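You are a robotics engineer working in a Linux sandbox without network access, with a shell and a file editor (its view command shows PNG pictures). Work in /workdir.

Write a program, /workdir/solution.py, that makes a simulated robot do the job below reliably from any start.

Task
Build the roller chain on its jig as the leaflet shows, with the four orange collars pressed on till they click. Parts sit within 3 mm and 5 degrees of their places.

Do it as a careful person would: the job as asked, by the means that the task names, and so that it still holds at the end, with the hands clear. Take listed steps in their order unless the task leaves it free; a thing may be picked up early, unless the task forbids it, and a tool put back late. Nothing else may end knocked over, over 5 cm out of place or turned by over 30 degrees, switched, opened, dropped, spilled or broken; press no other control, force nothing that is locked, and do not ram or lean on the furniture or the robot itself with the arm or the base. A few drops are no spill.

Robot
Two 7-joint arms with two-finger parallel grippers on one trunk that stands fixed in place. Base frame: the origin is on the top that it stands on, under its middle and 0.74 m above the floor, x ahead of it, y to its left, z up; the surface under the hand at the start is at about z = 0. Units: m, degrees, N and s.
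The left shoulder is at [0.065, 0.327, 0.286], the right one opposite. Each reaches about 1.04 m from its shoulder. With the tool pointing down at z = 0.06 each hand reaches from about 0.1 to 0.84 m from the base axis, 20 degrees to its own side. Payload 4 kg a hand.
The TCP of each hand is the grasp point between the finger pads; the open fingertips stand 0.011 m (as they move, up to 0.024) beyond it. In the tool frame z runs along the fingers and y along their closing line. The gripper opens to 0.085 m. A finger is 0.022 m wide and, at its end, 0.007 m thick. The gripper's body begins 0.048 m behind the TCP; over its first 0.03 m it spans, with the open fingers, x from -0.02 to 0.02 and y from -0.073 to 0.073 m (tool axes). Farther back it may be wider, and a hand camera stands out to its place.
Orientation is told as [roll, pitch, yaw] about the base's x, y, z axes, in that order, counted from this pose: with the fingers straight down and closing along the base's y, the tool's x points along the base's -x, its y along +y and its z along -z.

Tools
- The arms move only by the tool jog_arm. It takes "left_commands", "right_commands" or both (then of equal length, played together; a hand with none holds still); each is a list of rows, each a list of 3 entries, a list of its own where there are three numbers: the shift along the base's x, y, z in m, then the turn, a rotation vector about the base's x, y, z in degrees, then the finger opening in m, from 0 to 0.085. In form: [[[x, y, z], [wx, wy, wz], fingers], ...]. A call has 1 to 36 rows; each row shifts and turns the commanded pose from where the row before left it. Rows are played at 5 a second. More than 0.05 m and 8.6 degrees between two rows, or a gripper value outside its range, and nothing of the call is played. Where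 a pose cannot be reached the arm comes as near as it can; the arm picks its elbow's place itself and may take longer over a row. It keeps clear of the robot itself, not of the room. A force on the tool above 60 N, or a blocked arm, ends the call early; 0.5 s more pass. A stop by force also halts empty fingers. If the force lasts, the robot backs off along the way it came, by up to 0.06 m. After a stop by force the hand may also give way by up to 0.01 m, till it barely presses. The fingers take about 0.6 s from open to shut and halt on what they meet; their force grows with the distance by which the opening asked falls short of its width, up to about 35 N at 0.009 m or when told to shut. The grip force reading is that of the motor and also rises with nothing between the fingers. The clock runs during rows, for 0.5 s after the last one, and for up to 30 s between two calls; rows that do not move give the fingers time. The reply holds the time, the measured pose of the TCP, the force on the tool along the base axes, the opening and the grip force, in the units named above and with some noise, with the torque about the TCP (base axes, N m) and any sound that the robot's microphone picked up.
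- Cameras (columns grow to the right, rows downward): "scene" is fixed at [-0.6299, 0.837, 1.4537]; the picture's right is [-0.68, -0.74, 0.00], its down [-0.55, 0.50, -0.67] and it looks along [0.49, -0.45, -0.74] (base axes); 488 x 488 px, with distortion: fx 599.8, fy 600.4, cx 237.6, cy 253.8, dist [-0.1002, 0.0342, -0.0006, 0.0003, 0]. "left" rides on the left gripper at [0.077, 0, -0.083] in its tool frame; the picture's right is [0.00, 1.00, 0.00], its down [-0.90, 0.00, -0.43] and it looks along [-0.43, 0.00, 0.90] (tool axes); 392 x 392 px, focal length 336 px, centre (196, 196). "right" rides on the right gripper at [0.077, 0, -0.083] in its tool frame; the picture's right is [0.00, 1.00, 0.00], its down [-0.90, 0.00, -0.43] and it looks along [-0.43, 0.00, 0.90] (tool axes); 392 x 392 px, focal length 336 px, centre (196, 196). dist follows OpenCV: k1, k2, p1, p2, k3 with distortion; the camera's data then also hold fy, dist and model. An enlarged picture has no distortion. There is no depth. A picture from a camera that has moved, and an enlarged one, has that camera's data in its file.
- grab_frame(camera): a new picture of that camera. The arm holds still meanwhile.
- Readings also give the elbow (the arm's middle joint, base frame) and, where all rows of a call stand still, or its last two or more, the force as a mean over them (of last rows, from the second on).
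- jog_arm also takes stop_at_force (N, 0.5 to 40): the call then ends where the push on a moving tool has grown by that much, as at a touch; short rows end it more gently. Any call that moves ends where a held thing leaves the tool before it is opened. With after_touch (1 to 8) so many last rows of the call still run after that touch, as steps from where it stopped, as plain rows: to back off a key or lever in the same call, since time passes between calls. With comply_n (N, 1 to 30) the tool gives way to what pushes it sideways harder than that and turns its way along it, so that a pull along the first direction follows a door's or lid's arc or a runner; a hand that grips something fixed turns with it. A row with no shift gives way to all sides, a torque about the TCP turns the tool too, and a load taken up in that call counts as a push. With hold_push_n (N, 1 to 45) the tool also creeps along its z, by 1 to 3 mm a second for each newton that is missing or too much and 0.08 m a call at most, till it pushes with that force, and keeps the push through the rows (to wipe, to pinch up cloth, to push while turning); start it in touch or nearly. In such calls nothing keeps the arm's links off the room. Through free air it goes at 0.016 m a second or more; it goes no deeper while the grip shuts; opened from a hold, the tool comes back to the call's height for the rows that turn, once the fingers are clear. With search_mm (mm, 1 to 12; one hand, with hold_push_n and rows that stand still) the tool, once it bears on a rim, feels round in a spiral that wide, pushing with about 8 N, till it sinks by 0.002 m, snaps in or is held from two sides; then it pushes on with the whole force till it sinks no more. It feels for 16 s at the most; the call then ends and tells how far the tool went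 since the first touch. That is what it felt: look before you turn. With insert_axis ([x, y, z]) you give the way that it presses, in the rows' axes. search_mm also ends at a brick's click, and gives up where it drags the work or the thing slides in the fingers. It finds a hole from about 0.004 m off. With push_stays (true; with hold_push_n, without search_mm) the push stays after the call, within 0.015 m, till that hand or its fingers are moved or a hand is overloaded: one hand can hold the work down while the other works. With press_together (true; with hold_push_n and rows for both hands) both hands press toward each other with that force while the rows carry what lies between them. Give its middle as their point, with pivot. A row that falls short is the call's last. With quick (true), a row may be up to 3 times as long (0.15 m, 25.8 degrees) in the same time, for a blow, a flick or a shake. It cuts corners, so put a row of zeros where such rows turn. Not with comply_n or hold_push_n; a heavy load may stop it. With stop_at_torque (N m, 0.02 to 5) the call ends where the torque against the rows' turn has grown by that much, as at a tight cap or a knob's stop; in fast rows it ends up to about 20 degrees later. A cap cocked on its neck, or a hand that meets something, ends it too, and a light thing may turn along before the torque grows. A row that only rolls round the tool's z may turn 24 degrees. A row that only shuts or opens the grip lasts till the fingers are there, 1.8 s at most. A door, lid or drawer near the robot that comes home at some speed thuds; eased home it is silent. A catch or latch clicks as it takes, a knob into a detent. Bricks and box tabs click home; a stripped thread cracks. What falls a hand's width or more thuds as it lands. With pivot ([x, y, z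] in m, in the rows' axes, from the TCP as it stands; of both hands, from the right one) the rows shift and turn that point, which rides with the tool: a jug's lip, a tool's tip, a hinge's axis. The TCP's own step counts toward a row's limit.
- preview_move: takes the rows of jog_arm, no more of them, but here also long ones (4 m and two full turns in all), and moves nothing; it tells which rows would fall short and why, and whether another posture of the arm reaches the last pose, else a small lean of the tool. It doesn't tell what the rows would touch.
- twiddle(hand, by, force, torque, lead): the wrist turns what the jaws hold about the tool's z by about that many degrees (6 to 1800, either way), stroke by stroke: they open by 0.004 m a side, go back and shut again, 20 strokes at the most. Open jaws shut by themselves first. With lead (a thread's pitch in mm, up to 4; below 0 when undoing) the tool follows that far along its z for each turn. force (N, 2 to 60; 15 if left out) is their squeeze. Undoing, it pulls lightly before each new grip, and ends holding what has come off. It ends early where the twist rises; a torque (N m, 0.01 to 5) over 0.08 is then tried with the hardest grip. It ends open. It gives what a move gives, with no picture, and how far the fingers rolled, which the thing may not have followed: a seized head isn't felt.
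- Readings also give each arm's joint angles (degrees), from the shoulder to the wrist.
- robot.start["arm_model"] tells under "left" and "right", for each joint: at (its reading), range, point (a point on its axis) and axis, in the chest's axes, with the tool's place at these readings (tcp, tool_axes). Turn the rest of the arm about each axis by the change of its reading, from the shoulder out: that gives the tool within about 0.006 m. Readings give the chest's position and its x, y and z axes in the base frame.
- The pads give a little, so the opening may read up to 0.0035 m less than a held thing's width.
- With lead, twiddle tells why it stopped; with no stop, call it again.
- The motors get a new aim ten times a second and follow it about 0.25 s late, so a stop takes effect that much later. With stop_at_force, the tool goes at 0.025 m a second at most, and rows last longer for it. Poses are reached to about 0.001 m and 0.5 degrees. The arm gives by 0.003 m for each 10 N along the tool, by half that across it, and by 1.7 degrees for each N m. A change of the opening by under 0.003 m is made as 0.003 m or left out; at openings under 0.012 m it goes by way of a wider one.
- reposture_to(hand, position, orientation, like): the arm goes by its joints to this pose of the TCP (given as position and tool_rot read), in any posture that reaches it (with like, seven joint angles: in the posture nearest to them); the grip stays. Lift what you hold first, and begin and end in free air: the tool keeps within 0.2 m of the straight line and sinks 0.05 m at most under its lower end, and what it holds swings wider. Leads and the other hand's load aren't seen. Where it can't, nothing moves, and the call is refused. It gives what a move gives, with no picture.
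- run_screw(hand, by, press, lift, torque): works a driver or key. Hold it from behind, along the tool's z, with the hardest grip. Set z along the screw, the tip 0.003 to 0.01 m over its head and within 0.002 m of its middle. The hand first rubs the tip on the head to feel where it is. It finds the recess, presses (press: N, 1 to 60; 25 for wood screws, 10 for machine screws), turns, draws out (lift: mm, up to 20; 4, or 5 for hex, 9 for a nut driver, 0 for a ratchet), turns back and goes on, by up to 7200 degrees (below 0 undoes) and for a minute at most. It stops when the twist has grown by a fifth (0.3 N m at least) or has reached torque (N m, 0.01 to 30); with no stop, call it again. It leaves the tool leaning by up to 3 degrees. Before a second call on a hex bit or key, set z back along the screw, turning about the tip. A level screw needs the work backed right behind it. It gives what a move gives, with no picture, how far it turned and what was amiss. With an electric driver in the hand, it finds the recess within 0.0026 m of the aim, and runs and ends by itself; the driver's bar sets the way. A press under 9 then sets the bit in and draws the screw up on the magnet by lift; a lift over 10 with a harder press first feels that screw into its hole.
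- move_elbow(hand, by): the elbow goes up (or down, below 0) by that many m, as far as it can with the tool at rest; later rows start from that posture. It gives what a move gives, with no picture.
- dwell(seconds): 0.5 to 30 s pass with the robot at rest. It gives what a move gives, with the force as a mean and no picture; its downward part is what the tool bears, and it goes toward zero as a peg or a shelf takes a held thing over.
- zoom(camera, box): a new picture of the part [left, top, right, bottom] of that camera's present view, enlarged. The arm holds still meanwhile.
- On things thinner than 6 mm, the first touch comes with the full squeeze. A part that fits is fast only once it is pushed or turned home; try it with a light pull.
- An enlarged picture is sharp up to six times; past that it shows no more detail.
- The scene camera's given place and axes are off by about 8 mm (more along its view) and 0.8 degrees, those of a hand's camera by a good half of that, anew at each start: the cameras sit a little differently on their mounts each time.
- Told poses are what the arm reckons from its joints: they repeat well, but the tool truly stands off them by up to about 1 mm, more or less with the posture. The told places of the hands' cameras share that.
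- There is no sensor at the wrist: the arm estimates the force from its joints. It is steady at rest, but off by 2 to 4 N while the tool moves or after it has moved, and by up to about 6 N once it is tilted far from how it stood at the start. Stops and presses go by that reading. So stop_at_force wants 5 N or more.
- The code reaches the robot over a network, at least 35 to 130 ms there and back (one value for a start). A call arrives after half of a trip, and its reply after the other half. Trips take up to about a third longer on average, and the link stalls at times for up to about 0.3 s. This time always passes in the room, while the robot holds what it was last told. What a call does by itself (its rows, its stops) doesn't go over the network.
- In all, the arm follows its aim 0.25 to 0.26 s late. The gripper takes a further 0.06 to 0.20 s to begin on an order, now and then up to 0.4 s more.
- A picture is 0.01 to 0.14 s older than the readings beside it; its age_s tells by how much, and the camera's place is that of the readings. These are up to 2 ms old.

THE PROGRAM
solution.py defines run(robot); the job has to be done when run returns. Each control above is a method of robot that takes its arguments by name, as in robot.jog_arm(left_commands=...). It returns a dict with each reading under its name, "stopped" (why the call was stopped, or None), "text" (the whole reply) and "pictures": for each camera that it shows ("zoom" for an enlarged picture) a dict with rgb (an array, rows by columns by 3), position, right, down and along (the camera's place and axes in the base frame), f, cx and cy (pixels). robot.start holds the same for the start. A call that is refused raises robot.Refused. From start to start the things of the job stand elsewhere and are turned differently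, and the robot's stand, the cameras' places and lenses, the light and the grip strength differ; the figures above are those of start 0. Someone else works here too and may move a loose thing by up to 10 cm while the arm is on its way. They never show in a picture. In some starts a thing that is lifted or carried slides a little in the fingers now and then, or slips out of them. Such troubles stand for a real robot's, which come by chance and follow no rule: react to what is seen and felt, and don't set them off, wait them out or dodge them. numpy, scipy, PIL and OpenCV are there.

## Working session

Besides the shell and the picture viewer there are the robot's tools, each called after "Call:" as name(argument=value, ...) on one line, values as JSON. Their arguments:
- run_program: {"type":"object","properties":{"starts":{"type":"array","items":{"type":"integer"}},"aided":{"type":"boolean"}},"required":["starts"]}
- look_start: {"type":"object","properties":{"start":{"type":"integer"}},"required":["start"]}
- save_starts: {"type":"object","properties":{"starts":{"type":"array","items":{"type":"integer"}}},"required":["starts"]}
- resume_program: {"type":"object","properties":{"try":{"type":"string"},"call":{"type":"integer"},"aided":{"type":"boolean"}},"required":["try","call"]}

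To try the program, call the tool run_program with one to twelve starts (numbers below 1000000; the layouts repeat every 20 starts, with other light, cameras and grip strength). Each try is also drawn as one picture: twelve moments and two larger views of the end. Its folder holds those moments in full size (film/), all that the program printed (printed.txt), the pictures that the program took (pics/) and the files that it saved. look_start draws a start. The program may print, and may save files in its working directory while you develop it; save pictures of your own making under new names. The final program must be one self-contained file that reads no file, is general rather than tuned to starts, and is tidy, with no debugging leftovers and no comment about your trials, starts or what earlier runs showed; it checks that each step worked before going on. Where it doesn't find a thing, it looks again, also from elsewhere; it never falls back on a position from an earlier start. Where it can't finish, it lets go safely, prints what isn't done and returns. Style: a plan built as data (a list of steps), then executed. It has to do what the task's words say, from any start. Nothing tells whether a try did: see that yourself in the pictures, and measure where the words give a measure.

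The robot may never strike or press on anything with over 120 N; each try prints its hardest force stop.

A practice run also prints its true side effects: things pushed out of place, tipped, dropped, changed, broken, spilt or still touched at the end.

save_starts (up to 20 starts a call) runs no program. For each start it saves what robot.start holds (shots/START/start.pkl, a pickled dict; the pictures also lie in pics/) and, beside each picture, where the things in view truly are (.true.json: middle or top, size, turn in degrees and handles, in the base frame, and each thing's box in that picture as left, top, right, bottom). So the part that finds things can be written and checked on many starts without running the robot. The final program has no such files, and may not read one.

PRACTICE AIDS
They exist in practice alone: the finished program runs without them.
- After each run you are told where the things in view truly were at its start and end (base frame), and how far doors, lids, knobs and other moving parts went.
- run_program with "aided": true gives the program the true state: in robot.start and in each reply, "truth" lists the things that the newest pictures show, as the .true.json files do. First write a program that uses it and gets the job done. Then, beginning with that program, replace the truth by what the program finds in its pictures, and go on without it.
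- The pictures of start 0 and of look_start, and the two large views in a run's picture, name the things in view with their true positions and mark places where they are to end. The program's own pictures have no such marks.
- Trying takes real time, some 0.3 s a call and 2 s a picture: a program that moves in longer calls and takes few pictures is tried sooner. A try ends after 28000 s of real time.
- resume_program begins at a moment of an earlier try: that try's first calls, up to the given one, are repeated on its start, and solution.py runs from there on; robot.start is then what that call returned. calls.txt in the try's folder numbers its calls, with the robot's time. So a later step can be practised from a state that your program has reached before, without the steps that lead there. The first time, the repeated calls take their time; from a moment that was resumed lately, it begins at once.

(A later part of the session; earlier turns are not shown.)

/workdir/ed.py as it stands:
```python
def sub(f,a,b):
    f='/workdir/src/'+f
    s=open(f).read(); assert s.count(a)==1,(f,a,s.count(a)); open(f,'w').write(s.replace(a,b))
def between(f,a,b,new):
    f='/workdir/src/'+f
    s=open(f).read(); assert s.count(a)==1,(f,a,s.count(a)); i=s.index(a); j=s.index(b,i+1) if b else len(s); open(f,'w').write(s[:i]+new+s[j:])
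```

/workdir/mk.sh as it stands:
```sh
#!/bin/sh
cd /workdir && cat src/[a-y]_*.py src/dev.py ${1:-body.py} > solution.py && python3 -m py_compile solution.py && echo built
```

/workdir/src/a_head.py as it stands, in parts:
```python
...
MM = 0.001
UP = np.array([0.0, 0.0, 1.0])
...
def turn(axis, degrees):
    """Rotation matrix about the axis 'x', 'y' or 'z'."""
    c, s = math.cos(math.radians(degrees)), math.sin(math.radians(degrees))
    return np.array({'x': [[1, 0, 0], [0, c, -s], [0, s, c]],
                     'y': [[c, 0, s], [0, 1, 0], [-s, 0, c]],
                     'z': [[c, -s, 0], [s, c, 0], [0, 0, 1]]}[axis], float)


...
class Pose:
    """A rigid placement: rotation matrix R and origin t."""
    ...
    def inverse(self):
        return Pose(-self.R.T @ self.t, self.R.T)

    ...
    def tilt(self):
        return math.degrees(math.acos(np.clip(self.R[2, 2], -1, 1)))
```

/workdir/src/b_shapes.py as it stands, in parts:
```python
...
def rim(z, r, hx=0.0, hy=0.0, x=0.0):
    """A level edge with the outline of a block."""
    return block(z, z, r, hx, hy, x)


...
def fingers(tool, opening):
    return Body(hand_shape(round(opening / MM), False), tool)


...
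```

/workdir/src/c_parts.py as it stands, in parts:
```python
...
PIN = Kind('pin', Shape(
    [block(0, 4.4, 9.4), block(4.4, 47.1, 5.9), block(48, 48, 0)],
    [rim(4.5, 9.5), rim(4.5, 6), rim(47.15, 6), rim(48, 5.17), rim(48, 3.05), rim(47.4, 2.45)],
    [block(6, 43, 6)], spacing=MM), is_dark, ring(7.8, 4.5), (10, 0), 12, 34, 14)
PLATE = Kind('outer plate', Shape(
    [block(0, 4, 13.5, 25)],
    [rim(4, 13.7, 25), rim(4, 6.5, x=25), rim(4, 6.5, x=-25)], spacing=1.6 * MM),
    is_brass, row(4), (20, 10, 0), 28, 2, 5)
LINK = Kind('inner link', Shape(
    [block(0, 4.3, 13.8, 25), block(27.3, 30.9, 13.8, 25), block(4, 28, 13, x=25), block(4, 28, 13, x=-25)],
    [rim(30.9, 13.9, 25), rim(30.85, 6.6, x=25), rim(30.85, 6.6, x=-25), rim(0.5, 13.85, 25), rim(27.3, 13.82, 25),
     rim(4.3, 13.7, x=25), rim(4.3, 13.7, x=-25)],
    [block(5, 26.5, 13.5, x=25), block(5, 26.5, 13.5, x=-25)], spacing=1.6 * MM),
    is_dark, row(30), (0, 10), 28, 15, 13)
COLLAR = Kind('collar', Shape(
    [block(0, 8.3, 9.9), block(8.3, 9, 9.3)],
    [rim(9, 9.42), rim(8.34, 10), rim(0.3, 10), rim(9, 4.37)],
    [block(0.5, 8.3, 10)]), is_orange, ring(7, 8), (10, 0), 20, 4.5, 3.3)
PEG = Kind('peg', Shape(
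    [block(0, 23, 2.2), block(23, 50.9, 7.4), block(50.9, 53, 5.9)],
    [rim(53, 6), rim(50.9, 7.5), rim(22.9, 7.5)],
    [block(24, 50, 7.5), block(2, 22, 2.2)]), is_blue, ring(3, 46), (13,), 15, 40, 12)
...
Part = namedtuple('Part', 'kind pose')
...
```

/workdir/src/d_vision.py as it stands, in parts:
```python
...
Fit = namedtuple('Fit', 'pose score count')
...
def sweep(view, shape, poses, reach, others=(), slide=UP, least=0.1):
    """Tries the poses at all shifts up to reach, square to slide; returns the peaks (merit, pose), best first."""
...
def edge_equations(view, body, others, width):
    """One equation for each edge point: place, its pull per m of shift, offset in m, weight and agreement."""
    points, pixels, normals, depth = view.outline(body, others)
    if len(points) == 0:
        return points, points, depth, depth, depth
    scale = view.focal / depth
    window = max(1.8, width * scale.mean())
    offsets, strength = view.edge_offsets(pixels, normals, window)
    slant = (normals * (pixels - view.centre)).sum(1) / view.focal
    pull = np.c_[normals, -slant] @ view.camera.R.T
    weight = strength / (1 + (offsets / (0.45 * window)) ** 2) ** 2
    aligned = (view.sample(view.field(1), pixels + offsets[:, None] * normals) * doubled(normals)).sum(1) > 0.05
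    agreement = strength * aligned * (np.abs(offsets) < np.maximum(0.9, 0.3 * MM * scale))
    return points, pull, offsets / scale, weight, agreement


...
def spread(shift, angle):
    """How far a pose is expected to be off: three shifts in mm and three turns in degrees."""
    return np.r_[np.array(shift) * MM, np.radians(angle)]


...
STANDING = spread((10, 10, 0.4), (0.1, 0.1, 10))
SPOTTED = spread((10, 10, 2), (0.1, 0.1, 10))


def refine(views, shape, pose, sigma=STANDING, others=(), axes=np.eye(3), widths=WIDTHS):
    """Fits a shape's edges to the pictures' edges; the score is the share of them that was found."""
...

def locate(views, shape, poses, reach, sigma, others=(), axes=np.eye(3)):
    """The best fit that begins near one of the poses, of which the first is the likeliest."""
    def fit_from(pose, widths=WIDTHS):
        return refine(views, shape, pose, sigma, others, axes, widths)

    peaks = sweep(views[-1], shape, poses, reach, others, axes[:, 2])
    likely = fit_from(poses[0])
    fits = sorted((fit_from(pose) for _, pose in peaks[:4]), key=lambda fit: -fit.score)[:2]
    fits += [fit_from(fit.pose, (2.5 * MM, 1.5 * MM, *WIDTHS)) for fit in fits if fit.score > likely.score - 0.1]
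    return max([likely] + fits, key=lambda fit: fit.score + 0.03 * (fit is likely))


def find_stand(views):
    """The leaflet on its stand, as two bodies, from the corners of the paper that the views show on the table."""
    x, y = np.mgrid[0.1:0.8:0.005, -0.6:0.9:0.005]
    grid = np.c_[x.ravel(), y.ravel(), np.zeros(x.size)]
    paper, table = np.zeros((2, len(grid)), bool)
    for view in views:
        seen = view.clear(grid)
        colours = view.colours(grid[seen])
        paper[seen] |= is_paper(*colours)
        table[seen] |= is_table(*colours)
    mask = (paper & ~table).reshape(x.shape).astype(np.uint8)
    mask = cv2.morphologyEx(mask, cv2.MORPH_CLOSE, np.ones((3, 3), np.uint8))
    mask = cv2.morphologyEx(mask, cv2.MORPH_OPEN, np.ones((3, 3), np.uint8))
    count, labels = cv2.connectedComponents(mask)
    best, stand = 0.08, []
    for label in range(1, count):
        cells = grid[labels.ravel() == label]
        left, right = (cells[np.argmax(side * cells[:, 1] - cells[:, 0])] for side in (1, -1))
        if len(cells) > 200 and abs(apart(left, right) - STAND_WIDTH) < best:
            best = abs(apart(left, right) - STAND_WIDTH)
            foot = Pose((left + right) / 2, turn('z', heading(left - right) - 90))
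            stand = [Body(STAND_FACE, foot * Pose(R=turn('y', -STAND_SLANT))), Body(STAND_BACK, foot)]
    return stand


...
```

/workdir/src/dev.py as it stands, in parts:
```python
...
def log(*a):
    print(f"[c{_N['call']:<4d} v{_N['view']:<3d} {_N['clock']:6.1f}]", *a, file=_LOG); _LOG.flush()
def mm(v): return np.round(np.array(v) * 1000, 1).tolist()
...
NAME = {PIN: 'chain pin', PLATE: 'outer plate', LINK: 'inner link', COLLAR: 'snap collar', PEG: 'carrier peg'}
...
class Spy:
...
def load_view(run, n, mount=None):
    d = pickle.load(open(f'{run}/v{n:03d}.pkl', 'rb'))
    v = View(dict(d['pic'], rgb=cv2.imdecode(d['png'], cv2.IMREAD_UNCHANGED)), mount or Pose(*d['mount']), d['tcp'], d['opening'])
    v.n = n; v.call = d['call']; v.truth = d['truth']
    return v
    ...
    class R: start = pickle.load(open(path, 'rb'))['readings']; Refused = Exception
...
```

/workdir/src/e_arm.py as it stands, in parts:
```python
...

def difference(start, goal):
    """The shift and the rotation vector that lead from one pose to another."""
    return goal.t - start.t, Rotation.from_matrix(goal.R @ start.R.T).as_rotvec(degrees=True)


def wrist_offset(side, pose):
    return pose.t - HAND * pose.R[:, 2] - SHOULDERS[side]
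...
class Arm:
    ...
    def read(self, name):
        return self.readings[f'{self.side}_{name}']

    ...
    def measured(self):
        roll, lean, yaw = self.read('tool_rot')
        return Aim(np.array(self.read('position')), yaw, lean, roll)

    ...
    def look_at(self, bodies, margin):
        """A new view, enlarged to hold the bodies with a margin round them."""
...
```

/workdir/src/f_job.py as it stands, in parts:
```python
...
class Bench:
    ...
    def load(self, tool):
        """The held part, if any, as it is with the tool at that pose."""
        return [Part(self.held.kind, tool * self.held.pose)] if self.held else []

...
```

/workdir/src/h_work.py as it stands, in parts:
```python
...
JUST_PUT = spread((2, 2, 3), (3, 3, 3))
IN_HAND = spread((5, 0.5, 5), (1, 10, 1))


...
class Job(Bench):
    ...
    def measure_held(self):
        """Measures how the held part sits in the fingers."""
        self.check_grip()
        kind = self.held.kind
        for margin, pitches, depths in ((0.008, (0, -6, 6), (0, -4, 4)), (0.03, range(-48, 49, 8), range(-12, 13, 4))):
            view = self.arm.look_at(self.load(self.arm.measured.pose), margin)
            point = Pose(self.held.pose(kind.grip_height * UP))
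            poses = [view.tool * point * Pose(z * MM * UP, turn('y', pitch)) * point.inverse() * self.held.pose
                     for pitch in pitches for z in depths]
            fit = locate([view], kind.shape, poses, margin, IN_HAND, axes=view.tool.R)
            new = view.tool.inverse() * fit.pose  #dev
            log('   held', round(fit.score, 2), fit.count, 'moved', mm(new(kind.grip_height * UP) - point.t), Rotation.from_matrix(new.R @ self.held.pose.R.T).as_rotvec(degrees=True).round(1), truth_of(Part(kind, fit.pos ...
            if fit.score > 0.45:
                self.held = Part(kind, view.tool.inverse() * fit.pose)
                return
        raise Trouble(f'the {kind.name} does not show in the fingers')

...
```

View /workdir/tmp/a.png

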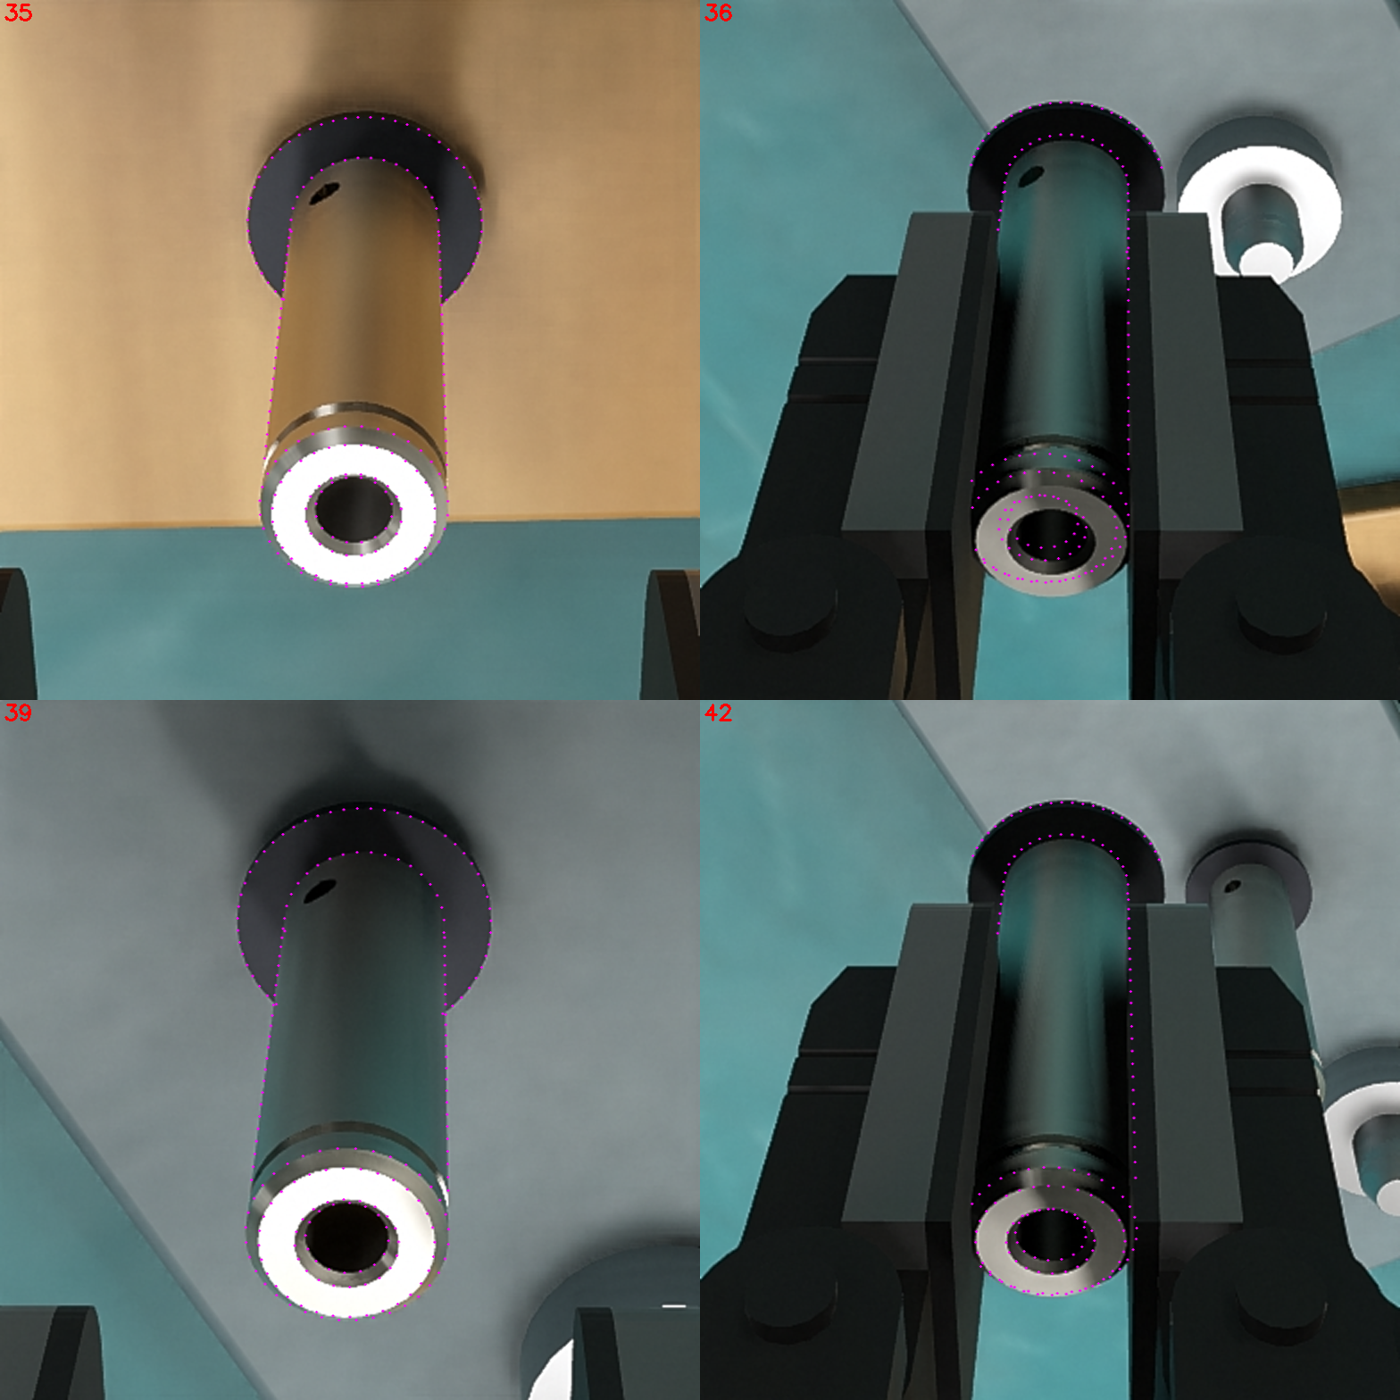

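```bash
cd /workdir; python3 - <<'E'
from ed import *
sub('d_vision.py',"agreement = strength * aligned * (np.abs(offsets) < np.maximum(0.9, 0.3 * MM * scale))","agreement = strength * aligned / (1 + (offsets / np.maximum(1.0, 0.28 * MM * scale)) ** 4)")
sub('c_parts.py',"[rim(4.5, 9.5), rim(4.5, 6), rim(47.15, 6), rim(48, 5.17), rim(48, 3.05), rim(47.4, 2.45)]","[rim(4.3, 9.52), rim(4.6, 6), rim(47.1, 6), rim(48, 5.2), rim(48, 3.03), rim(47.35, 2.45)]")
between('d_vision.py','def locate','def find_stand','''def locate(views, shape, poses, reach, sigma, others=(), axes=np.eye(3)):
    """The best fit that begins near one of the poses, of which the first is the likeliest."""
    def merit(fit):
        shift, twist = difference(poses[0], fit.pose)
        surprise = np.linalg.norm(np.r_[shift @ axes, np.radians(twist) @ axes] / sigma)
        return fit.score - 0.02 * min(surprise, 3)

    peaks = sweep(views[-1], shape, poses, reach, others, axes[:, 2])
    fits = [refine(views, shape, pose, sigma, others, axes) for pose in poses[:1] + [pose for _, pose in peaks[:5]]]
    fits += [refine(views, shape, max(fits, key=merit).pose, sigma, others, axes)]
    return max(fits, key=merit)


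def locate_held(view, part, reach, pitches, slides):
    """Where a part is that may have slid and tipped between the fingers."""
    point = Pose(part.pose(part.kind.grip_height * UP), view.tool.R)
    poses = [point * Pose(z * MM * UP, turn('y', pitch)) * point.inverse() * part.pose
             for pitch in sorted(pitches, key=abs) for z in sorted(slides, key=abs)]
    return locate([view], part.shape, poses, reach, IN_HAND, axes=view.tool.R)


''')
sub('d_vision.py',"SPOTTED = spread((10, 10, 2), (0.1, 0.1, 10))\n","SPOTTED = spread((10, 10, 2), (0.1, 0.1, 10))\nIN_HAND = spread((2.5, 0.7, 5), (1, 5, 1))\n")
sub('h_work.py',"IN_HAND = spread((5, 0.5, 5), (1, 10, 1))\n","")
sub('e_arm.py','''def difference(start, goal):
    """The shift and the rotation vector that lead from one pose to another."""
    return goal.t - start.t, Rotation.from_matrix(goal.R @ start.R.T).as_rotvec(degrees=True)


''','')
sub('a_head.py','''        return math.degrees(math.acos(np.clip(self.R[2, 2], -1, 1)))
''','''        return math.degrees(math.acos(np.clip(self.R[2, 2], -1, 1)))


def difference(start, goal):
    """The shift and the rotation vector that lead from one pose to another."""
    return goal.t - start.t, Rotation.from_matrix(goal.R @ start.R.T).as_rotvec(degrees=True)
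''')
between('h_work.py','        for margin, pitches, depths in','            new = view','''        for reach, pitches, slides in ((0.008, range(-8, 9, 2), range(-3, 13, 3)), (0.03, range(-48, 49, 4), range(-12, 21, 4))):
            view = self.arm.look_at(self.load(self.arm.measured.pose), reach)
            fit = locate_held(view, *self.load(view.tool), reach, pitches, slides)
            point = Pose(self.held.pose(kind.grip_height * UP))  #dev
''')
E
cat > t8.py <<'E'
exec(open('off.py').read())
import re
rng=np.random.default_rng(0)
for run in sys.argv[1:]:
  kind=None
  for line in open(run+'/log.txt'):
    if 'STEP' in line: kind=next(k for w,k in (('pin',PIN),('plate',PLATE),('link',LINK),('collar',COLLAR),('peg',PEG)) if w in line)
    m=re.search(r' v(\d+) .* held ',line)
    if not m: continue
    v=load_view(run,int(m[1])-1)
    ts=[t for t in v.truth if t['name']==NAME[kind] and math.dist(t['centre'],v.tool.t)<0.04]
    if not ts: continue
    t=min(ts,key=lambda t:math.dist(t['centre'],v.tool.t))
    pose=Pose(np.array(t['centre'])-kind.height/2*UP,turn('z',t['yaw']))
    t0=time.time()
    ref=locate_held(v,Part(kind,pose),0.008,range(-8,9,2),range(-3,13,3)); dt=time.time()-t0
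    out=[]
    for k in range(5):
        point=Pose(ref.pose(kind.grip_height*UP),v.tool.R)
        p=point*Pose(np.array([rng.normal()*1.5,rng.normal()*0.3,-rng.uniform(-1,9)])*MM,turn('y',rng.normal()*3))*point.inverse()*ref.pose
        f=locate_held(v,Part(kind,p),0.008,range(-8,9,2),range(-3,13,3))
        out.append(f'{f.score:.2f}/{1000*math.dist(f.pose.t,ref.pose.t):.1f}/{Pose(R=f.pose.R.T@ref.pose.R).tilt:.1f}')
    print(v.n,kind.name[:8],round(ref.score,2),ref.count,mm(v.tool.R.T@(Part(kind,ref.pose).middle-t['centre'])),round(ref.pose.tilt,1),t['tilt'],f'{dt:.1f}s',*out)
E
python3 t8.py runs/015_start11 runs/016_start11
```

```text
36 pin 0.8 175 [-0.3, 0.0, -0.7] 0.9 1 0.3s 0.80/0.1/0.1 0.80/0.1/0.1 0.80/0.2/0.0 0.80/0.2/0.0 0.80/0.1/0.1
38 pin 0.78 175 [-0.2, -0.1, -0.4] 0.2 1 0.3s 0.78/0.1/0.0 0.78/0.1/0.0 0.78/0.0/0.0 0.78/0.1/0.1 0.78/0.0/0.0
42 pin 0.81 173 [0.4, 0.2, -1.2] 0.6 1 0.2s 0.81/0.0/0.0 0.81/0.0/0.0 0.81/0.0/0.1 0.81/0.1/0.1 0.81/0.1/0.0
44 pin 0.79 173 [-0.2, -0.1, -1.0] 0.5 0 0.3s 0.79/0.0/0.1 0.79/0.0/0.1 0.79/0.1/0.1 0.79/0.1/0.1 0.79/0.0/0.1
48 pin 0.77 171 [-0.2, -0.2, -0.6] 0.3 1 0.3s 0.77/0.1/0.1 0.77/0.0/0.0 0.78/0.2/0.2 0.77/0.1/0.0 0.77/0.0/0.0
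50 pin 0.76 170 [0.3, 0.1, -0.9] 0.3 1 0.3s 0.76/0.0/0.0 0.77/0.2/0.2 0.76/0.1/0.1 0.76/0.2/0.1 0.76/0.4/0.4
54 pin 0.78 174 [-0.1, 0.4, -0.5] 0.5 0 0.3s 0.77/0.1/0.0 0.78/0.0/0.0 0.78/0.0/0.0 0.77/0.0/0.0 0.77/0.0/0.0
56 pin 0.79 174 [-0.2, -0.1, -1.1] 0.3 0 0.3s 0.78/0.1/0.0 0.79/0.0/0.0 0.78/0.0/0.0 0.78/0.1/0.1 0.78/0.0/0.0
60 outer pl 0.88 124 [-0.2, -0.2, -0.6] 0.1 0 0.2s 0.88/0.0/0.0 0.88/0.0/0.0 0.88/0.0/0.0 0.88/0.1/0.0 0.88/0.1/0.1
62 outer pl 0.88 124 [0.0, -0.4, -1.0] 0.1 0 0.2s 0.88/0.1/0.1 0.88/0.1/0.1 0.88/0.1/0.1 0.88/0.0/0.0 0.88/0.0/0.0
66 outer pl 0.85 124 [-0.4, -0.7, -0.4] 0.5 1 0.2s 0.85/0.0/0.2 0.84/0.1/0.2 0.85/0.0/0.2 0.85/0.0/0.2 0.85/0.0/0.2
68 outer pl 0.84 124 [-0.0, -0.6, -0.7] 0.7 1 0.2s 0.84/0.1/0.2 0.84/0.1/0.2 0.84/0.0/0.2 0.84/0.1/0.3 0.84/0.0/0.1
72 inner li 0.78 204 [-0.5, -0.7, -0.4] 0.3 0 0.3s 0.52/0.6/2.4 0.78/0.0/0.0 0.78/0.0/0.0 0.78/0.0/0.0 0.78/0.0/0.0
74 inner li 0.77 204 [0.2, -0.6, -0.4] 0.3 1 0.3s 0.77/0.0/0.0 0.77/0.0/0.0 0.77/0.0/0.0 0.77/0.0/0.0 0.77/0.0/0.0
78 inner li 0.82 175 [0.0, -0.1, -0.5] 0.2 0 0.3s 0.81/0.1/0.1 0.82/0.1/0.1 0.83/0.1/0.1 0.82/0.0/0.0 0.81/0.1/0.1
80 inner li 0.81 175 [-0.4, -0.5, -0.2] 0.2 0 0.3s 0.82/0.1/0.1 0.81/0.1/0.1 0.81/0.0/0.1 0.81/0.1/0.1 0.81/0.1/0.1
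84 inner li 0.81 175 [0.0, -0.1, -0.4] 0.4 0 0.3s 0.81/0.0/0.0 0.81/0.0/0.0 0.81/0.0/0.0 0.81/0.0/0.0 0.81/0.0/0.0
86 inner li 0.79 176 [-0.0, -0.3, -0.3] 0.5 0 0.4s 0.79/0.2/0.0 0.60/2.8/3.3 0.79/0.0/0.1 0.80/0.0/0.0 0.80/0.1/0.1
36 pin 0.82 161 [0.0, 0.3, 0.3] 0.5 0 0.3s 0.83/0.1/0.1 0.82/0.0/0.0 0.80/0.0/0.0 0.82/0.0/0.0 0.82/0.0/0.0
38 pin 0.83 159 [0.8, -0.2, -0.7] 4.8 4 0.3s 0.83/0.1/0.0 0.82/0.1/0.1 0.81/0.1/0.1 0.82/0.1/0.1 0.83/0.1/0.1
```

```bash
cd /workdir; python3 - <<'E'
from ed import *
between('d_vision.py','def locate_held','def find_stand','''def locate_held(view, part):
    """Where a part is that may have slid and tipped between the fingers."""
    def search(pose, reach, pitches, slides):
        point = Pose(pose(part.kind.grip_height * UP), view.tool.R)
        poses = [point * Pose(z * MM * UP, turn('y', pitch)) * point.inverse() * pose
                 for pitch in sorted(pitches, key=abs) for z in sorted(slides, key=abs)]
        return locate([view], part.shape, poses, reach, IN_HAND, axes=view.tool.R)

    near = 0.008, range(-8, 9, 2), range(-3, 13, 3)
    nearer = 0.004, range(-5, 6), np.arange(-4.5, 5, 1.5)
    far = 0.02, range(-48, 49, 3), range(-12, 21, 4)
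    best = Fit(part.pose, 0, 0)
    for extent in (near, nearer, far, nearer):
        fit = search(best.pose if extent is nearer else part.pose, *extent)
        best = max(best, fit, key=lambda fit: fit.score)
        if best.score > 0.7:
            break
    return best


''')
between('h_work.py','        for reach, pitches, slides in','            point = Pose(self','''        for margin in (0.01, 0.035):
            view = self.arm.look_at(self.load(self.arm.measured.pose), margin)
            fit = locate_held(view, *self.load(view.tool))
''')
E
./mk.sh
```

```text
built
```

Call:
run_program(starts=[11,20], aided=true)

```text
start 11: the program ran to its end; ended at 813 s after 423 calls; force stops 0; side effects: none; picture: runs/017_start11/film.png
truly, at the start (base frame, m): chain jig middle [0.27, 0.02, 0.019], turned -90.0 degrees; chain pin middle [0.362, 0.415, 0.034], turned -88.0 degrees; chain pin middle [0.363, 0.363, 0.034], turned -18.0 degrees; chain pin middle [0.364, 0.311, 0.034], turned 52.0 degrees; chain pin middle [0.366, 0.259, 0.034], turned 122.0 degrees; carrier peg middle [0.423, 0.373, 0.04], turned 92.0 degrees; carrier peg middle [0.425, 0.304, 0.04], turned 92.0 degrees; outer plate middle [0.231, -0.234, 0.022], turned -107.0 degrees; outer plate middle [0.197, -0.341, 0.022], turned -107.0 degrees; outer plate middle [0.288, -0.251, 0.022], turned -107.0 degrees; outer plate middle [0.255, -0.358, 0.022], turned -107.0 degrees; inner link middle [0.412, -0.158, 0.015], turned -69.0 degrees; inner link middle [0.379, -0.383, 0.015], turned -107.0 degrees; inner link middle [0.501, -0.248, 0.015], turned -116.0 degrees; snap collar middle [0.307, 0.413, 0.015], turned 92.0 degrees; snap collar middle [0.308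, 0.361, 0.015], turned 92.0 degrees
truly, at the end (base frame, m): chain jig middle [0.27, 0.02, 0.019], turned -90.0 degrees; chain pin middle [0.27, 0.045, 0.042], turned -18.0 degrees; chain pin middle [0.27, 0.095, 0.042], turned 53.0 degrees; chain pin middle [0.27, -0.005, 0.042], turned 126.0 degrees; carrier peg middle [0.27, -0.055, 0.075], turned 92.0 degrees; carrier peg middle [0.27, 0.095, 0.075], turned 93.0 degrees; outer plate middle [0.27, 0.07, 0.025], turned 90.0 degrees; outer plate middle [0.27, 0.07, 0.059], turned -90.0 degrees; outer plate middle [0.27, -0.03, 0.059], turned -90.0 degrees; inner link middle [0.27, -0.08, 0.042], turned -91.0 degrees; inner link middle [0.27, 0.12, 0.042], turned -90.0 degrees; inner link middle [0.27, 0.02, 0.042], turned 90.0 degrees; snap collar middle [0.27, 0.045, 0.067], turned 95.0 degrees; snap collar middle [0.27, 0.095, 0.067], turned 120.0 degrees; snap collar middle [0.27, -0.005, 0.067], turned 97.0 degrees; setting ring middle [0.37, -0.605, 0.009], turned -115.0 degrees

start 20: the program ran to its end; ended at 826 s after 430 calls; force stops 0; side effects: none; picture: runs/017_start20/film.png
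truly, at the start (base frame, m): chain jig middle [0.27, 0.12, 0.019], turned -90.0 degrees; chain pin middle [0.404, 0.509, 0.034], turned -85.0 degrees; chain pin middle [0.408, 0.457, 0.034], turned -15.0 degrees; chain pin middle [0.413, 0.406, 0.034], turned 55.0 degrees; chain pin middle [0.417, 0.354, 0.034], turned 125.0 degrees; carrier peg middle [0.467, 0.472, 0.04], turned 95.0 degrees; carrier peg middle [0.473, 0.402, 0.04], turned 95.0 degrees; outer plate middle [0.153, -0.155, 0.022], turned -89.0 degrees; outer plate middle [0.154, -0.267, 0.022], turned -89.0 degrees; outer plate middle [0.213, -0.154, 0.022], turned -89.0 degrees; outer plate middle [0.214, -0.266, 0.022], turned -89.0 degrees; inner link middle [0.445, -0.002, 0.015], turned -117.0 degrees; inner link middle [0.31, -0.247, 0.015], turned -86.0 degrees; inner link middle [0.418, -0.162, 0.015], turned -128.0 degrees; snap collar middle [0.349, 0.505, 0.015], turned 95.0 degrees; snap collar middle [0.353, 0.453, 0.015], turned 95.0 degrees
truly, at the end (base frame, m): chain jig middle [0.27, 0.12, 0.019], turned -90.0 degrees; chain pin middle [0.27, 0.145, 0.042], turned -101.0 degrees; chain pin middle [0.27, 0.095, 0.042], turned -25.0 degrees; chain pin middle [0.27, 0.045, 0.042], turned 55.0 degrees; chain pin middle [0.27, 0.195, 0.042], turned 125.0 degrees; carrier peg middle [0.27, 0.195, 0.075], turned 93.0 degrees; carrier peg middle [0.27, 0.045, 0.075], turned 97.0 degrees; outer plate middle [0.27, 0.07, 0.025], turned -90.0 degrees; outer plate middle [0.27, 0.07, 0.059], turned -90.0 degrees; outer plate middle [0.27, 0.17, 0.025], turned -90.0 degrees; outer plate middle [0.27, 0.17, 0.059], turned -90.0 degrees; inner link middle [0.27, 0.12, 0.042], turned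 -90.0 degrees; inner link middle [0.27, 0.02, 0.042], turned -90.0 degrees; inner link middle [0.27, 0.22, 0.042], turned -90.0 degrees; snap collar middle [0.27, 0.195, 0.067], turned 95.0 degrees; snap collar middle [0.27, 0.145, 0.067], turned 95.0 degrees
```

```bash
cd /workdir; sed -n '/STEP upper plate 1-2/,$p' runs/017_start11/log.txt | cut -c1-260;  tail -12 runs/017_start20/log.txt | cut -c1-220
```

```text
[c252  v88   496.3] STEP upper plate 1-2 73
[c252  v88   496.3]   grasp 36.3 right <[257.9, -351.2, 38.1] y-107.4 l-24.0 r0.0>
[c254  v89   500.5]    pinpoint [254.6, -358.3, 20.0] 72.6 0.91 err[-0.4, -0.3, -0.0] tilt 0
[c256  v90   502.5]    pinpoint [254.5, -358.1, 20.1] 72.8 0.89 err[-0.5, -0.1, 0.1] tilt 0
[c259  v90   508.3]    gripped 28.1 32.1 [-0.2, 1.0, 0.2] miss [-0.3, -0.5, 0.0]
[c260  v90   510.5]   seating 16.2 <[269.6, -23.6, 76.5] y-89.1 l-23.9 r-0.2>
[c262  v91   514.6]    held 0.88 124 moved [0.1, -0.4, -0.4] [0.2 0.1 0. ] err[-0.7, 0.1, 0.4] tilt 1
[c263  v92   514.6]    support pin 1 0.82 108 [-75.7, -0.2, 65.9] 0.1
[c263  v92   514.6]    support pin 2 0.83 108 [-25.8, -0.1, 65.7] 0.2
[c265  v93   517.6]    held 0.88 124 moved [-0.4, -0.0, 0.5] [-0.  -0.2 -0. ] err[0.1, -0.7, -0.6] tilt 0
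[c266  v93   519.4]    start [0.4, 0.2, 11.4] [0.9, 0.4, -0.7]
[c267  v93   522.6]    end [-0.2, 0.4, 0.5] [0.3, 1.5, -1.0] [-0.12, 0.09, 0.13] 28.1
[c271  v94   527.7]    inspect 0.94 114 [-0.1, 0.1, -0.9] 0.7 -0.1 err[0.3, -0.5, 0.6] tilt 0
[c271  v94   527.7] STEP upper plate 3-4 74
[c271  v94   527.7]   grasp 50.4 right <[201.7, -330.1, 36.5] y-107.5 l-36.0 r0.0>
[c273  v95   531.2]    pinpoint [197.4, -340.1, 20.2] 72.8 0.87 err[0.4, 0.9, 0.2] tilt 0
[c275  v96   533.1]    pinpoint [197.1, -339.5, 20.2] 73.0 0.89 err[0.1, 1.5, 0.2] tilt 0
[c276  v96   534.8]    miss 1.2 <[200.6, -330.4, 62.2] y-106.9 l-36.1 r-0.2> <[200.3, -329.3, 62.3] y-107.0 l-36.0 r0.0>
[c279  v96   540.4]    gripped 28.1 32.0 [0.4, 2.2, 0.1] miss [0.0, -0.0, -0.4]
[c280  v96   542.5]   seating 24.3 <[269.4, 80.5, 74.5] y-90.1 l-36.2 r-0.3>
[c282  v97   547.4]    held 0.86 123 moved [-0.7, -0.2, 0.8] [ 0.2 -0.8 -0.1] err[-0.5, -0.8, -0.1] tilt 1
[c283  v98   547.4]    support pin 3 0.8 108 [24.3, 0.5, 65.9] 0.1
[c283  v98   547.4]    support pin 4 0.8 108 [74.3, 0.6, 65.7] 0.2
[c285  v99   550.2]    held 0.76 123 moved [-0.0, 0.0, 0.0] [ 0.1 -0.   0. ] err[-0.8, -0.5, -0.3] tilt 0
[c286  v99   552.0]    start [-0.4, 0.4, 11.4] [-0.4, 2.6, -1.0]
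[c287  v99   555.2]    end [-0.1, 0.1, 0.3] [-0.6, 2.9, -1.5] [-0.52, -0.08, 0.27] 28.1
[c291  v100  560.3]    inspect 0.9 111 [-0.1, 0.5, -0.1] 0.1 0.0 err[-0.3, -0.5, 0.6] tilt 0
[c291  v100  560.3] STEP collar 1 75
[c291  v100  560.3]   grasp 5.3 right <[311.1, 257.1, 35.3] y-90.0 l0.0 r0.0>
[c293  v101  565.2]    pinpoint [310.9, 257.4, 10.3] -0.0 0.91 err[2.9, -104.6, -0.2] tilt 0
[c295  v102  567.3]    pinpoint [310.7, 257.5, 10.6] -0.0 0.89 err[2.7, -104.5, 0.1] tilt 0
[c296  v102  569.0]    miss 1.0 <[310.4, 258.0, 54.4] y-89.7 l0.0 r0.2> <[310.7, 257.3, 55.0] y-90.0 l0.0 r0.0>
[c297  v102  570.4]    miss 0.9 <[310.7, 256.7, 55.6] y-89.7 l0.0 r0.2> <[310.7, 257.3, 55.0] y-90.0 l0.0 r0.0>
[c300  v102  575.3]    gripped 20.0 31.6 [0.7, 1.4, -0.5] miss [0.2, 0.3, -1.0]
[c301  v102  577.5]   seating 4.4 <[270.6, -55.2, 86.5] y-90.2 l0.2 r-0.3>
[c303  v103  581.9]    held 0.88 149 moved [0.1, -0.1, 1.2] [-0.  -0.1  0. ] err[-37.2, -417.0, 101.5] tilt 0
[c304  v104  581.9]    support pin 1 0.93 104 [-75.1, 0.1, 65.9] 0.1
[c306  v105  584.3]    held 0.9 149 moved [-0.0, -0.0, -0.0] [ 0.1 -0.5  0. ] err[-38.2, -416.7, 62.0] tilt 0
[c307  v105  586.4]    miss 0.8 <[271.0, -54.4, 94.8] y-90.7 l0.6 r-0.5> <[270.4, -54.9, 95.0] y-90.2 l0.8 r-0.3>
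[c308  v105  587.7]    start [0.0, -0.1, 7.2] [1.1, -0.4, -1.1]
[c309  v105  593.6]    > jog_arm stopped in row 26 (right hand): the force on the tool changed by as much as was asked; the commanded pose now lies on the row's line, as far along as the tool got | heard: snap / stopped in row 26 (right hand): the force on the
[c309  v105  593.6]    end [0.2, -0.1, 0.7] [0.4, -1.2, 1.2] [0.07, 0.22, 0.03] 20.0
[c313  v106  598.9]    inspect 0.9 159 [-0.1, 0.2, 1.0] 0.3 0.0 err[-37.9, -416.9, 51.1] tilt 0
[c313  v106  598.9] STEP collar 2 78
[c313  v106  598.9]   grasp 9.7 right <[309.4, 309.1, 35.0] y-60.0 l0.0 r0.0>
[c315  v107  606.8]    pinpoint [309.4, 309.8, 10.4] -0.1 0.89 err[1.4, -52.2, -0.1] tilt 0
[c317  v108  609.0]    pinpoint [309.4, 309.7, 10.5] -0.1 0.81 err[1.4, -52.3, -0.0] tilt 0
[c318  v108  610.7]    miss 0.9 <[308.9, 310.1, 55.6] y-59.8 l0.1 r-0.1> <[309.5, 309.6, 55.2] y-60.0 l0.0 r0.0>
[c319  v108  612.0]    miss 0.9 <[309.8, 309.3, 54.4] y-59.8 l0.2 r-0.1> <[309.5, 309.6, 55.2] y-60.0 l0.0 r0.0>
[c322  v108  617.2]    gripped 18.9 31.9 [0.9, 0.9, 1.1] miss [0.1, 0.2, 0.4]
[c323  v108  619.4]   seating 3.7 <[270.4, -5.4, 87.9] y-60.1 l-0.4 r0.3>
[c325  v109  624.0]    held 0.83 129 moved [0.1, 0.1, 1.0] [-0.3 -0.2 -0. ] err[-38.2, -366.7, 77.8] tilt 0
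[c326  v110  624.0]    support pin 2 0.93 93 [-25.4, 0.2, 65.8] 0.2
[c328  v111  626.2]    held 0.85 128 moved [0.0, 0.0, -0.0] [-0.1  0.   0. ] err[-38.9, -366.7, 62.6] tilt 0
[c329  v111  628.2]    miss 0.8 <[269.5, -4.8, 96.5] y-60.3 l-0.4 r0.2> <[270.2, -5.1, 96.1] y-60.1 l-0.2 r-0.1>
[c330  v111  629.6]    start [-0.3, 0.2, 7.7] [0.5, -0.5, -0.8]
[c331  v111  635.9]    > jog_arm stopped in row 29 (right hand): the force on the tool changed by as much as was asked; the commanded pose now lies on the row's line, as far along as the tool got | heard: snap / stopped in row 29 (right hand): the force on the
[c331  v111  635.9]    end [-0.1, 1.0, 1.0] [-0.4, -1.5, 1.4] [0.02, 0.06, 0.13] 18.4
[c335  v112  641.0]    inspect 0.86 159 [-0.1, 0.2, 1.0] 0.3 0.0 err[-38.0, -367.2, 51.1] tilt 0
[c335  v112  641.0] STEP collar 3 84
[c335  v112  641.0]   grasp 15.0 left <[307.9, 413.6, 36.0] y-150.0 l-3.0 r0.0>
[c338  v113  659.5]    pinpoint [306.6, 413.6, 10.0] -0.0 0.93 err[-0.4, -0.4, -0.5] tilt 0
[c340  v114  661.6]    pinpoint [306.8, 413.7, 10.1] -0.1 0.9 err[-0.2, -0.3, -0.4] tilt 0
[c341  v114  663.5]    miss 1.6 <[308.3, 413.8, 54.4] y-150.0 l-3.2 r-0.1> <[307.7, 414.2, 55.8] y-150.0 l-3.0 r0.0>
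[c344  v114  668.6]    gripped 19.7 31.8 [0.4, -0.1, 2.8] miss [-0.4, -0.1, 0.1]
[c345  v114  670.8]   seating 5.4 <[270.3, 44.9, 88.1] y-149.8 l-3.1 r-0.1>
[c347  v115  675.9]    held 0.8 129 moved [-0.2, -0.3, 0.9] [-0.2 -1.6  0. ] err[0.2, 0.0, 0.2] tilt 2
[c348  v116  675.9]    support pin 3 0.86 104 [25.2, 0.2, 65.9] 0.1
[c350  v117  678.2]    held 0.81 129 moved [0.1, -0.0, -0.1] [-0.1  0.1  0. ] err[0.6, 0.5, -0.6] tilt 0
[c351  v117  680.3]    start [-0.0, 0.3, 7.2] [-0.4, 1.5, 1.7]
[c352  v117  686.8]    > jog_arm None | heard: snap
[c352  v117  686.8]    end [0.3, -0.8, 0.3] [-2.1, 5.0, 31.9] [-0.02, 0.33, 0.21] 18.9
[c354  v117  691.2]    miss 12.5 <[269.9, 45.5, 96.9] y-150.1 l-1.6 r-0.5> <[270.6, 45.1, 109.4] y-150.1 l-1.6 r-0.5>
[c357  v118  694.8]    inspect 0.87 159 [0.3, -0.1, 0.7] 0.2 0.0 err[0.0, 0.4, -0.9] tilt 0
[c357  v118  694.8] STEP collar 4 96
[c357  v118  694.8]   grasp 12.8 left <[310.3, 361.6, 36.3] y-165.0 l-6.0 r0.0>
[c359  v119  701.9]    pinpoint [307.9, 361.6, 10.0] -0.2 0.93 err[-0.1, -0.4, -0.5] tilt 0
[c361  v120  704.0]    pinpoint [308.1, 361.8, 10.1] -0.3 0.9 err[0.1, -0.2, -0.4] tilt 0
[c362  v120  705.7]    miss 1.1 <[309.9, 363.0, 56.9] y-165.0 l-5.8 r0.1> <[310.1, 362.3, 56.0] y-165.0 l-6.0 r0.0>
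[c363  v120  707.1]    miss 0.9 <[310.9, 362.4, 55.6] y-164.9 l-6.2 r-0.3> <[310.1, 362.3, 56.0] y-165.0 l-6.0 r0.0>
[c364  v120  708.5]    miss 0.9 <[309.3, 362.2, 55.7] y-165.0 l-5.8 r0.1> <[310.1, 362.3, 56.0] y-165.0 l-6.0 r0.0>
[c366  v120  712.2]    gripped 19.7 31.6 [0.2, 0.4, 0.8] miss [0.7, -0.6, -0.4]
[c367  v120  714.4]   seating 7.1 <[272.0, 95.7, 88.1] y-134.6 l-5.7 r0.0>
[c369  v121  718.5]    held 0.85 143 moved [-0.5, 0.7, -0.0] [ 1.8  0.1 -0.2] err[-0.4, -0.4, -0.7] tilt 2
[c370  v122  718.5]    support pin 4 0.92 104 [74.8, 0.6, 65.7] 0.2
[c372  v123  720.7]    held 0.85 144 moved [0.1, -0.0, -0.1] [ 0.4  0.1 -0. ] err[-0.4, 0.0, -0.3] tilt 1
[c373  v123  722.7]    miss 1.0 <[272.1, 97.9, 95.4] y-134.5 l-5.8 r2.3> <[271.2, 97.6, 95.1] y-134.8 l-5.9 r2.3>
[c374  v123  724.1]    miss 0.9 <[271.8, 96.9, 95.1] y-135.0 l-6.3 r2.4> <[271.2, 97.6, 95.1] y-134.8 l-5.9 r2.3>
[c375  v123  725.5]    miss 0.9 <[270.8, 98.4, 94.8] y-135.0 l-5.8 r2.3> <[271.2, 97.6, 95.1] y-134.8 l-5.9 r2.3>
[c375  v123  725.5]    start [-0.4, 0.8, 6.9] [0.1, 0.1, -0.1]
[c376  v123  731.9]    > jog_arm None | heard: snap
[c376  v123  731.9]    end [0.5, -0.8, -1.2] [-3.2, 3.4, 27.1] [0.14, 0.26, 0.24] 19.7
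[c378  v123  736.0]    miss 10.0 <[271.6, 97.2, 96.6] y-134.5 l-5.8 r2.2> <[271.5, 97.2, 106.6] y-134.5 l-5.8 r2.2>
[c381  v124  739.4]    inspect 0.92 159 [0.4, 0.1, 0.6] 0.1 -0.0 err[-0.4, -0.0, -0.9] tilt 0
[c381  v124  739.4] STEP peg 1 101
[c381  v124  739.4]   grasp 0.8 left <[423.4, 373.2, 64.6] y-135.0 l0.0 r0.0>
[c383  v125  743.5]    pinpoint [422.8, 373.6, 12.5] 0.2 0.85 err[-0.3, 0.6, -1.0] tilt 0
[c385  v126  745.0]    pinpoint [422.8, 373.6, 12.5] 0.0 0.84 err[-0.2, 0.6, -1.0] tilt 0
[c388  v126  751.5]    gripped 14.9 31.6 [-0.1, 0.8, 0.2] miss [-0.4, 0.1, 0.0]
[c389  v126  753.7]   seating 1.1 <[269.7, -54.8, 99.6] y-134.8 l-0.1 r-0.2>
[c391  v127  758.9]    held 0.75 94 moved [-0.3, -0.6, 0.1] [ 0.1 -0.  -0. ] err[-0.4, -0.1, 0.0] tilt 0
[c392  v128  758.9]    support collar 1 0.93 154 [-75.1, 0.1, 70.8] 0.1
[c394  v129  761.0]    held 0.71 99 moved [-0.0, -0.0, 0.0] [ 0. -0.  0.] err[0.4, 0.2, -0.4] tilt 0
[c395  v129  763.1]    miss 0.9 <[269.5, -54.8, 126.6] y-134.9 l-0.1 r-0.2> <[270.4, -55.0, 126.7] y-134.8 l-0.1 r-0.2>
[c396  v129  764.5]    start [0.1, -0.5, 27.0] [-0.8, 0.3, -0.1]
[c397  v129  768.6]    end [0.2, -0.4, 0.1] [-1.0, 0.0, 0.7] [0.01, -0.06, 0.25] 14.9
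[c401  v130  773.8]    inspect 0.88 122 [0.5, -0.3, 0.5] 0.1 -0.0 err[0.2, 0.1, -0.9] tilt 0
[c401  v130  773.8] STEP peg 4 102
[c401  v130  773.8]   grasp 0.8 left <[425.1, 303.1, 64.7] y-135.0 l0.0 r0.0>
[c403  v131  777.8]    pinpoint [424.7, 303.5, 12.6] 0.0 0.89 err[-0.4, -0.5, -0.9] tilt 0
[c405  v132  779.7]    pinpoint [424.7, 303.8, 12.7] -0.3 0.85 err[-0.4, -0.2, -0.8] tilt 0
[c408  v132  786.0]    gripped 14.9 31.7 [0.5, 0.9, 0.7] miss [0.7, -0.5, -0.2]
[c409  v132  788.2]   seating 1.1 <[270.3, 94.4, 99.3] y-134.5 l-0.1 r0.1>
[c411  v133  792.3]    held 0.73 95 moved [-0.2, 0.8, 0.3] [ 0.3 -0.1  0. ] err[-0.1, -0.5, 0.2] tilt 0
[c412  v134  792.3]    support collar 4 0.93 160 [74.6, 0.3, 70.7] 0.1
[c414  v135  795.0]    held 0.73 95 moved [-0.1, -0.0, 0.1] [ 0. -0. -0.] err[0.2, 0.1, -0.3] tilt 0
[c415  v135  796.9]    miss 0.9 <[270.9, 94.7, 126.3] y-134.3 l-0.3 r0.7> <[270.3, 95.1, 126.7] y-134.5 l0.0 r0.4>
[c416  v135  798.3]    miss 1.0 <[270.9, 94.6, 126.2] y-134.8 l0.2 r0.5> <[270.3, 95.1, 126.7] y-134.5 l0.0 r0.4>
[c417  v135  799.7]    start [-0.4, -0.1, 27.4] [0.5, -0.1, 0.1]
[c418  v135  803.8]    end [-0.3, 0.2, 1.0] [-0.4, -0.3, 1.2] [0.13, 0.02, 0.31] 14.9
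[c422  v136  809.0]    inspect 0.89 122 [-0.1, 0.6, 0.6] 0.1 -0.0 err[-0.0, -0.2, -0.9] tilt 0
[c409  v131  784.6]   grasp 0.9 left <[472.8, 401.7, 64.2] y-120.0 l0.0 r0.0>
[c411  v132  788.1]    pinpoint [472.8, 401.6, 12.1] -0.7 0.85 err[-0.2, -0.4, -1.4] tilt 0
[c413  v133  790.0]    pinpoint [473.0, 401.9, 12.2] -1.2 0.82 err[-0.0, -0.1, -1.3] tilt 0
[c416  v133  796.4]    gripped 14.8 42.8 [0.1, -0.4, 1.2] miss [0.1, -0.3, -0.2]
[c417  v133  798.6]   seating 0.9 <[270.3, 44.7, 99.4] y-118.5 l0.2 r-0.0>
[c419  v134  804.5]    held 0.72 100 moved [-0.4, 0.4, 0.5] [0.1 0.1 0. ] err[-0.0, -0.2, -1.0] tilt 0
[c420  v135  804.5]    support collar 4 0.91 160 [75.1, -0.1, 70.6] 0.1
[c422  v136  807.2]    held 0.69 106 moved [-1.0, 0.2, 1.2] [0.3 0.8 0. ] err[-0.4, -0.9, -1.5] tilt 0
[c423  v136  810.6]    miss 0.8 <[270.0, 47.4, 127.9] y-118.3 l-0.4 r0.3> <[270.3, 46.7, 128.1] y-118.5 l-0.6 r0.3>
[c424  v136  812.0]    start [0.2, -0.3, 26.6] [1.0, 0.9, 0.5]
[c425  v136  816.2]    end [0.2, -0.9, 0.2] [0.5, 2.2, 1.6] [-0.24, 0.15, -0.06] 14.8
[c429  v137  821.3]    inspect 0.89 122 [0.2, 0.2, 0.3] 0.2 0.0 err[0.0, 0.3, -0.9] tilt 0
```

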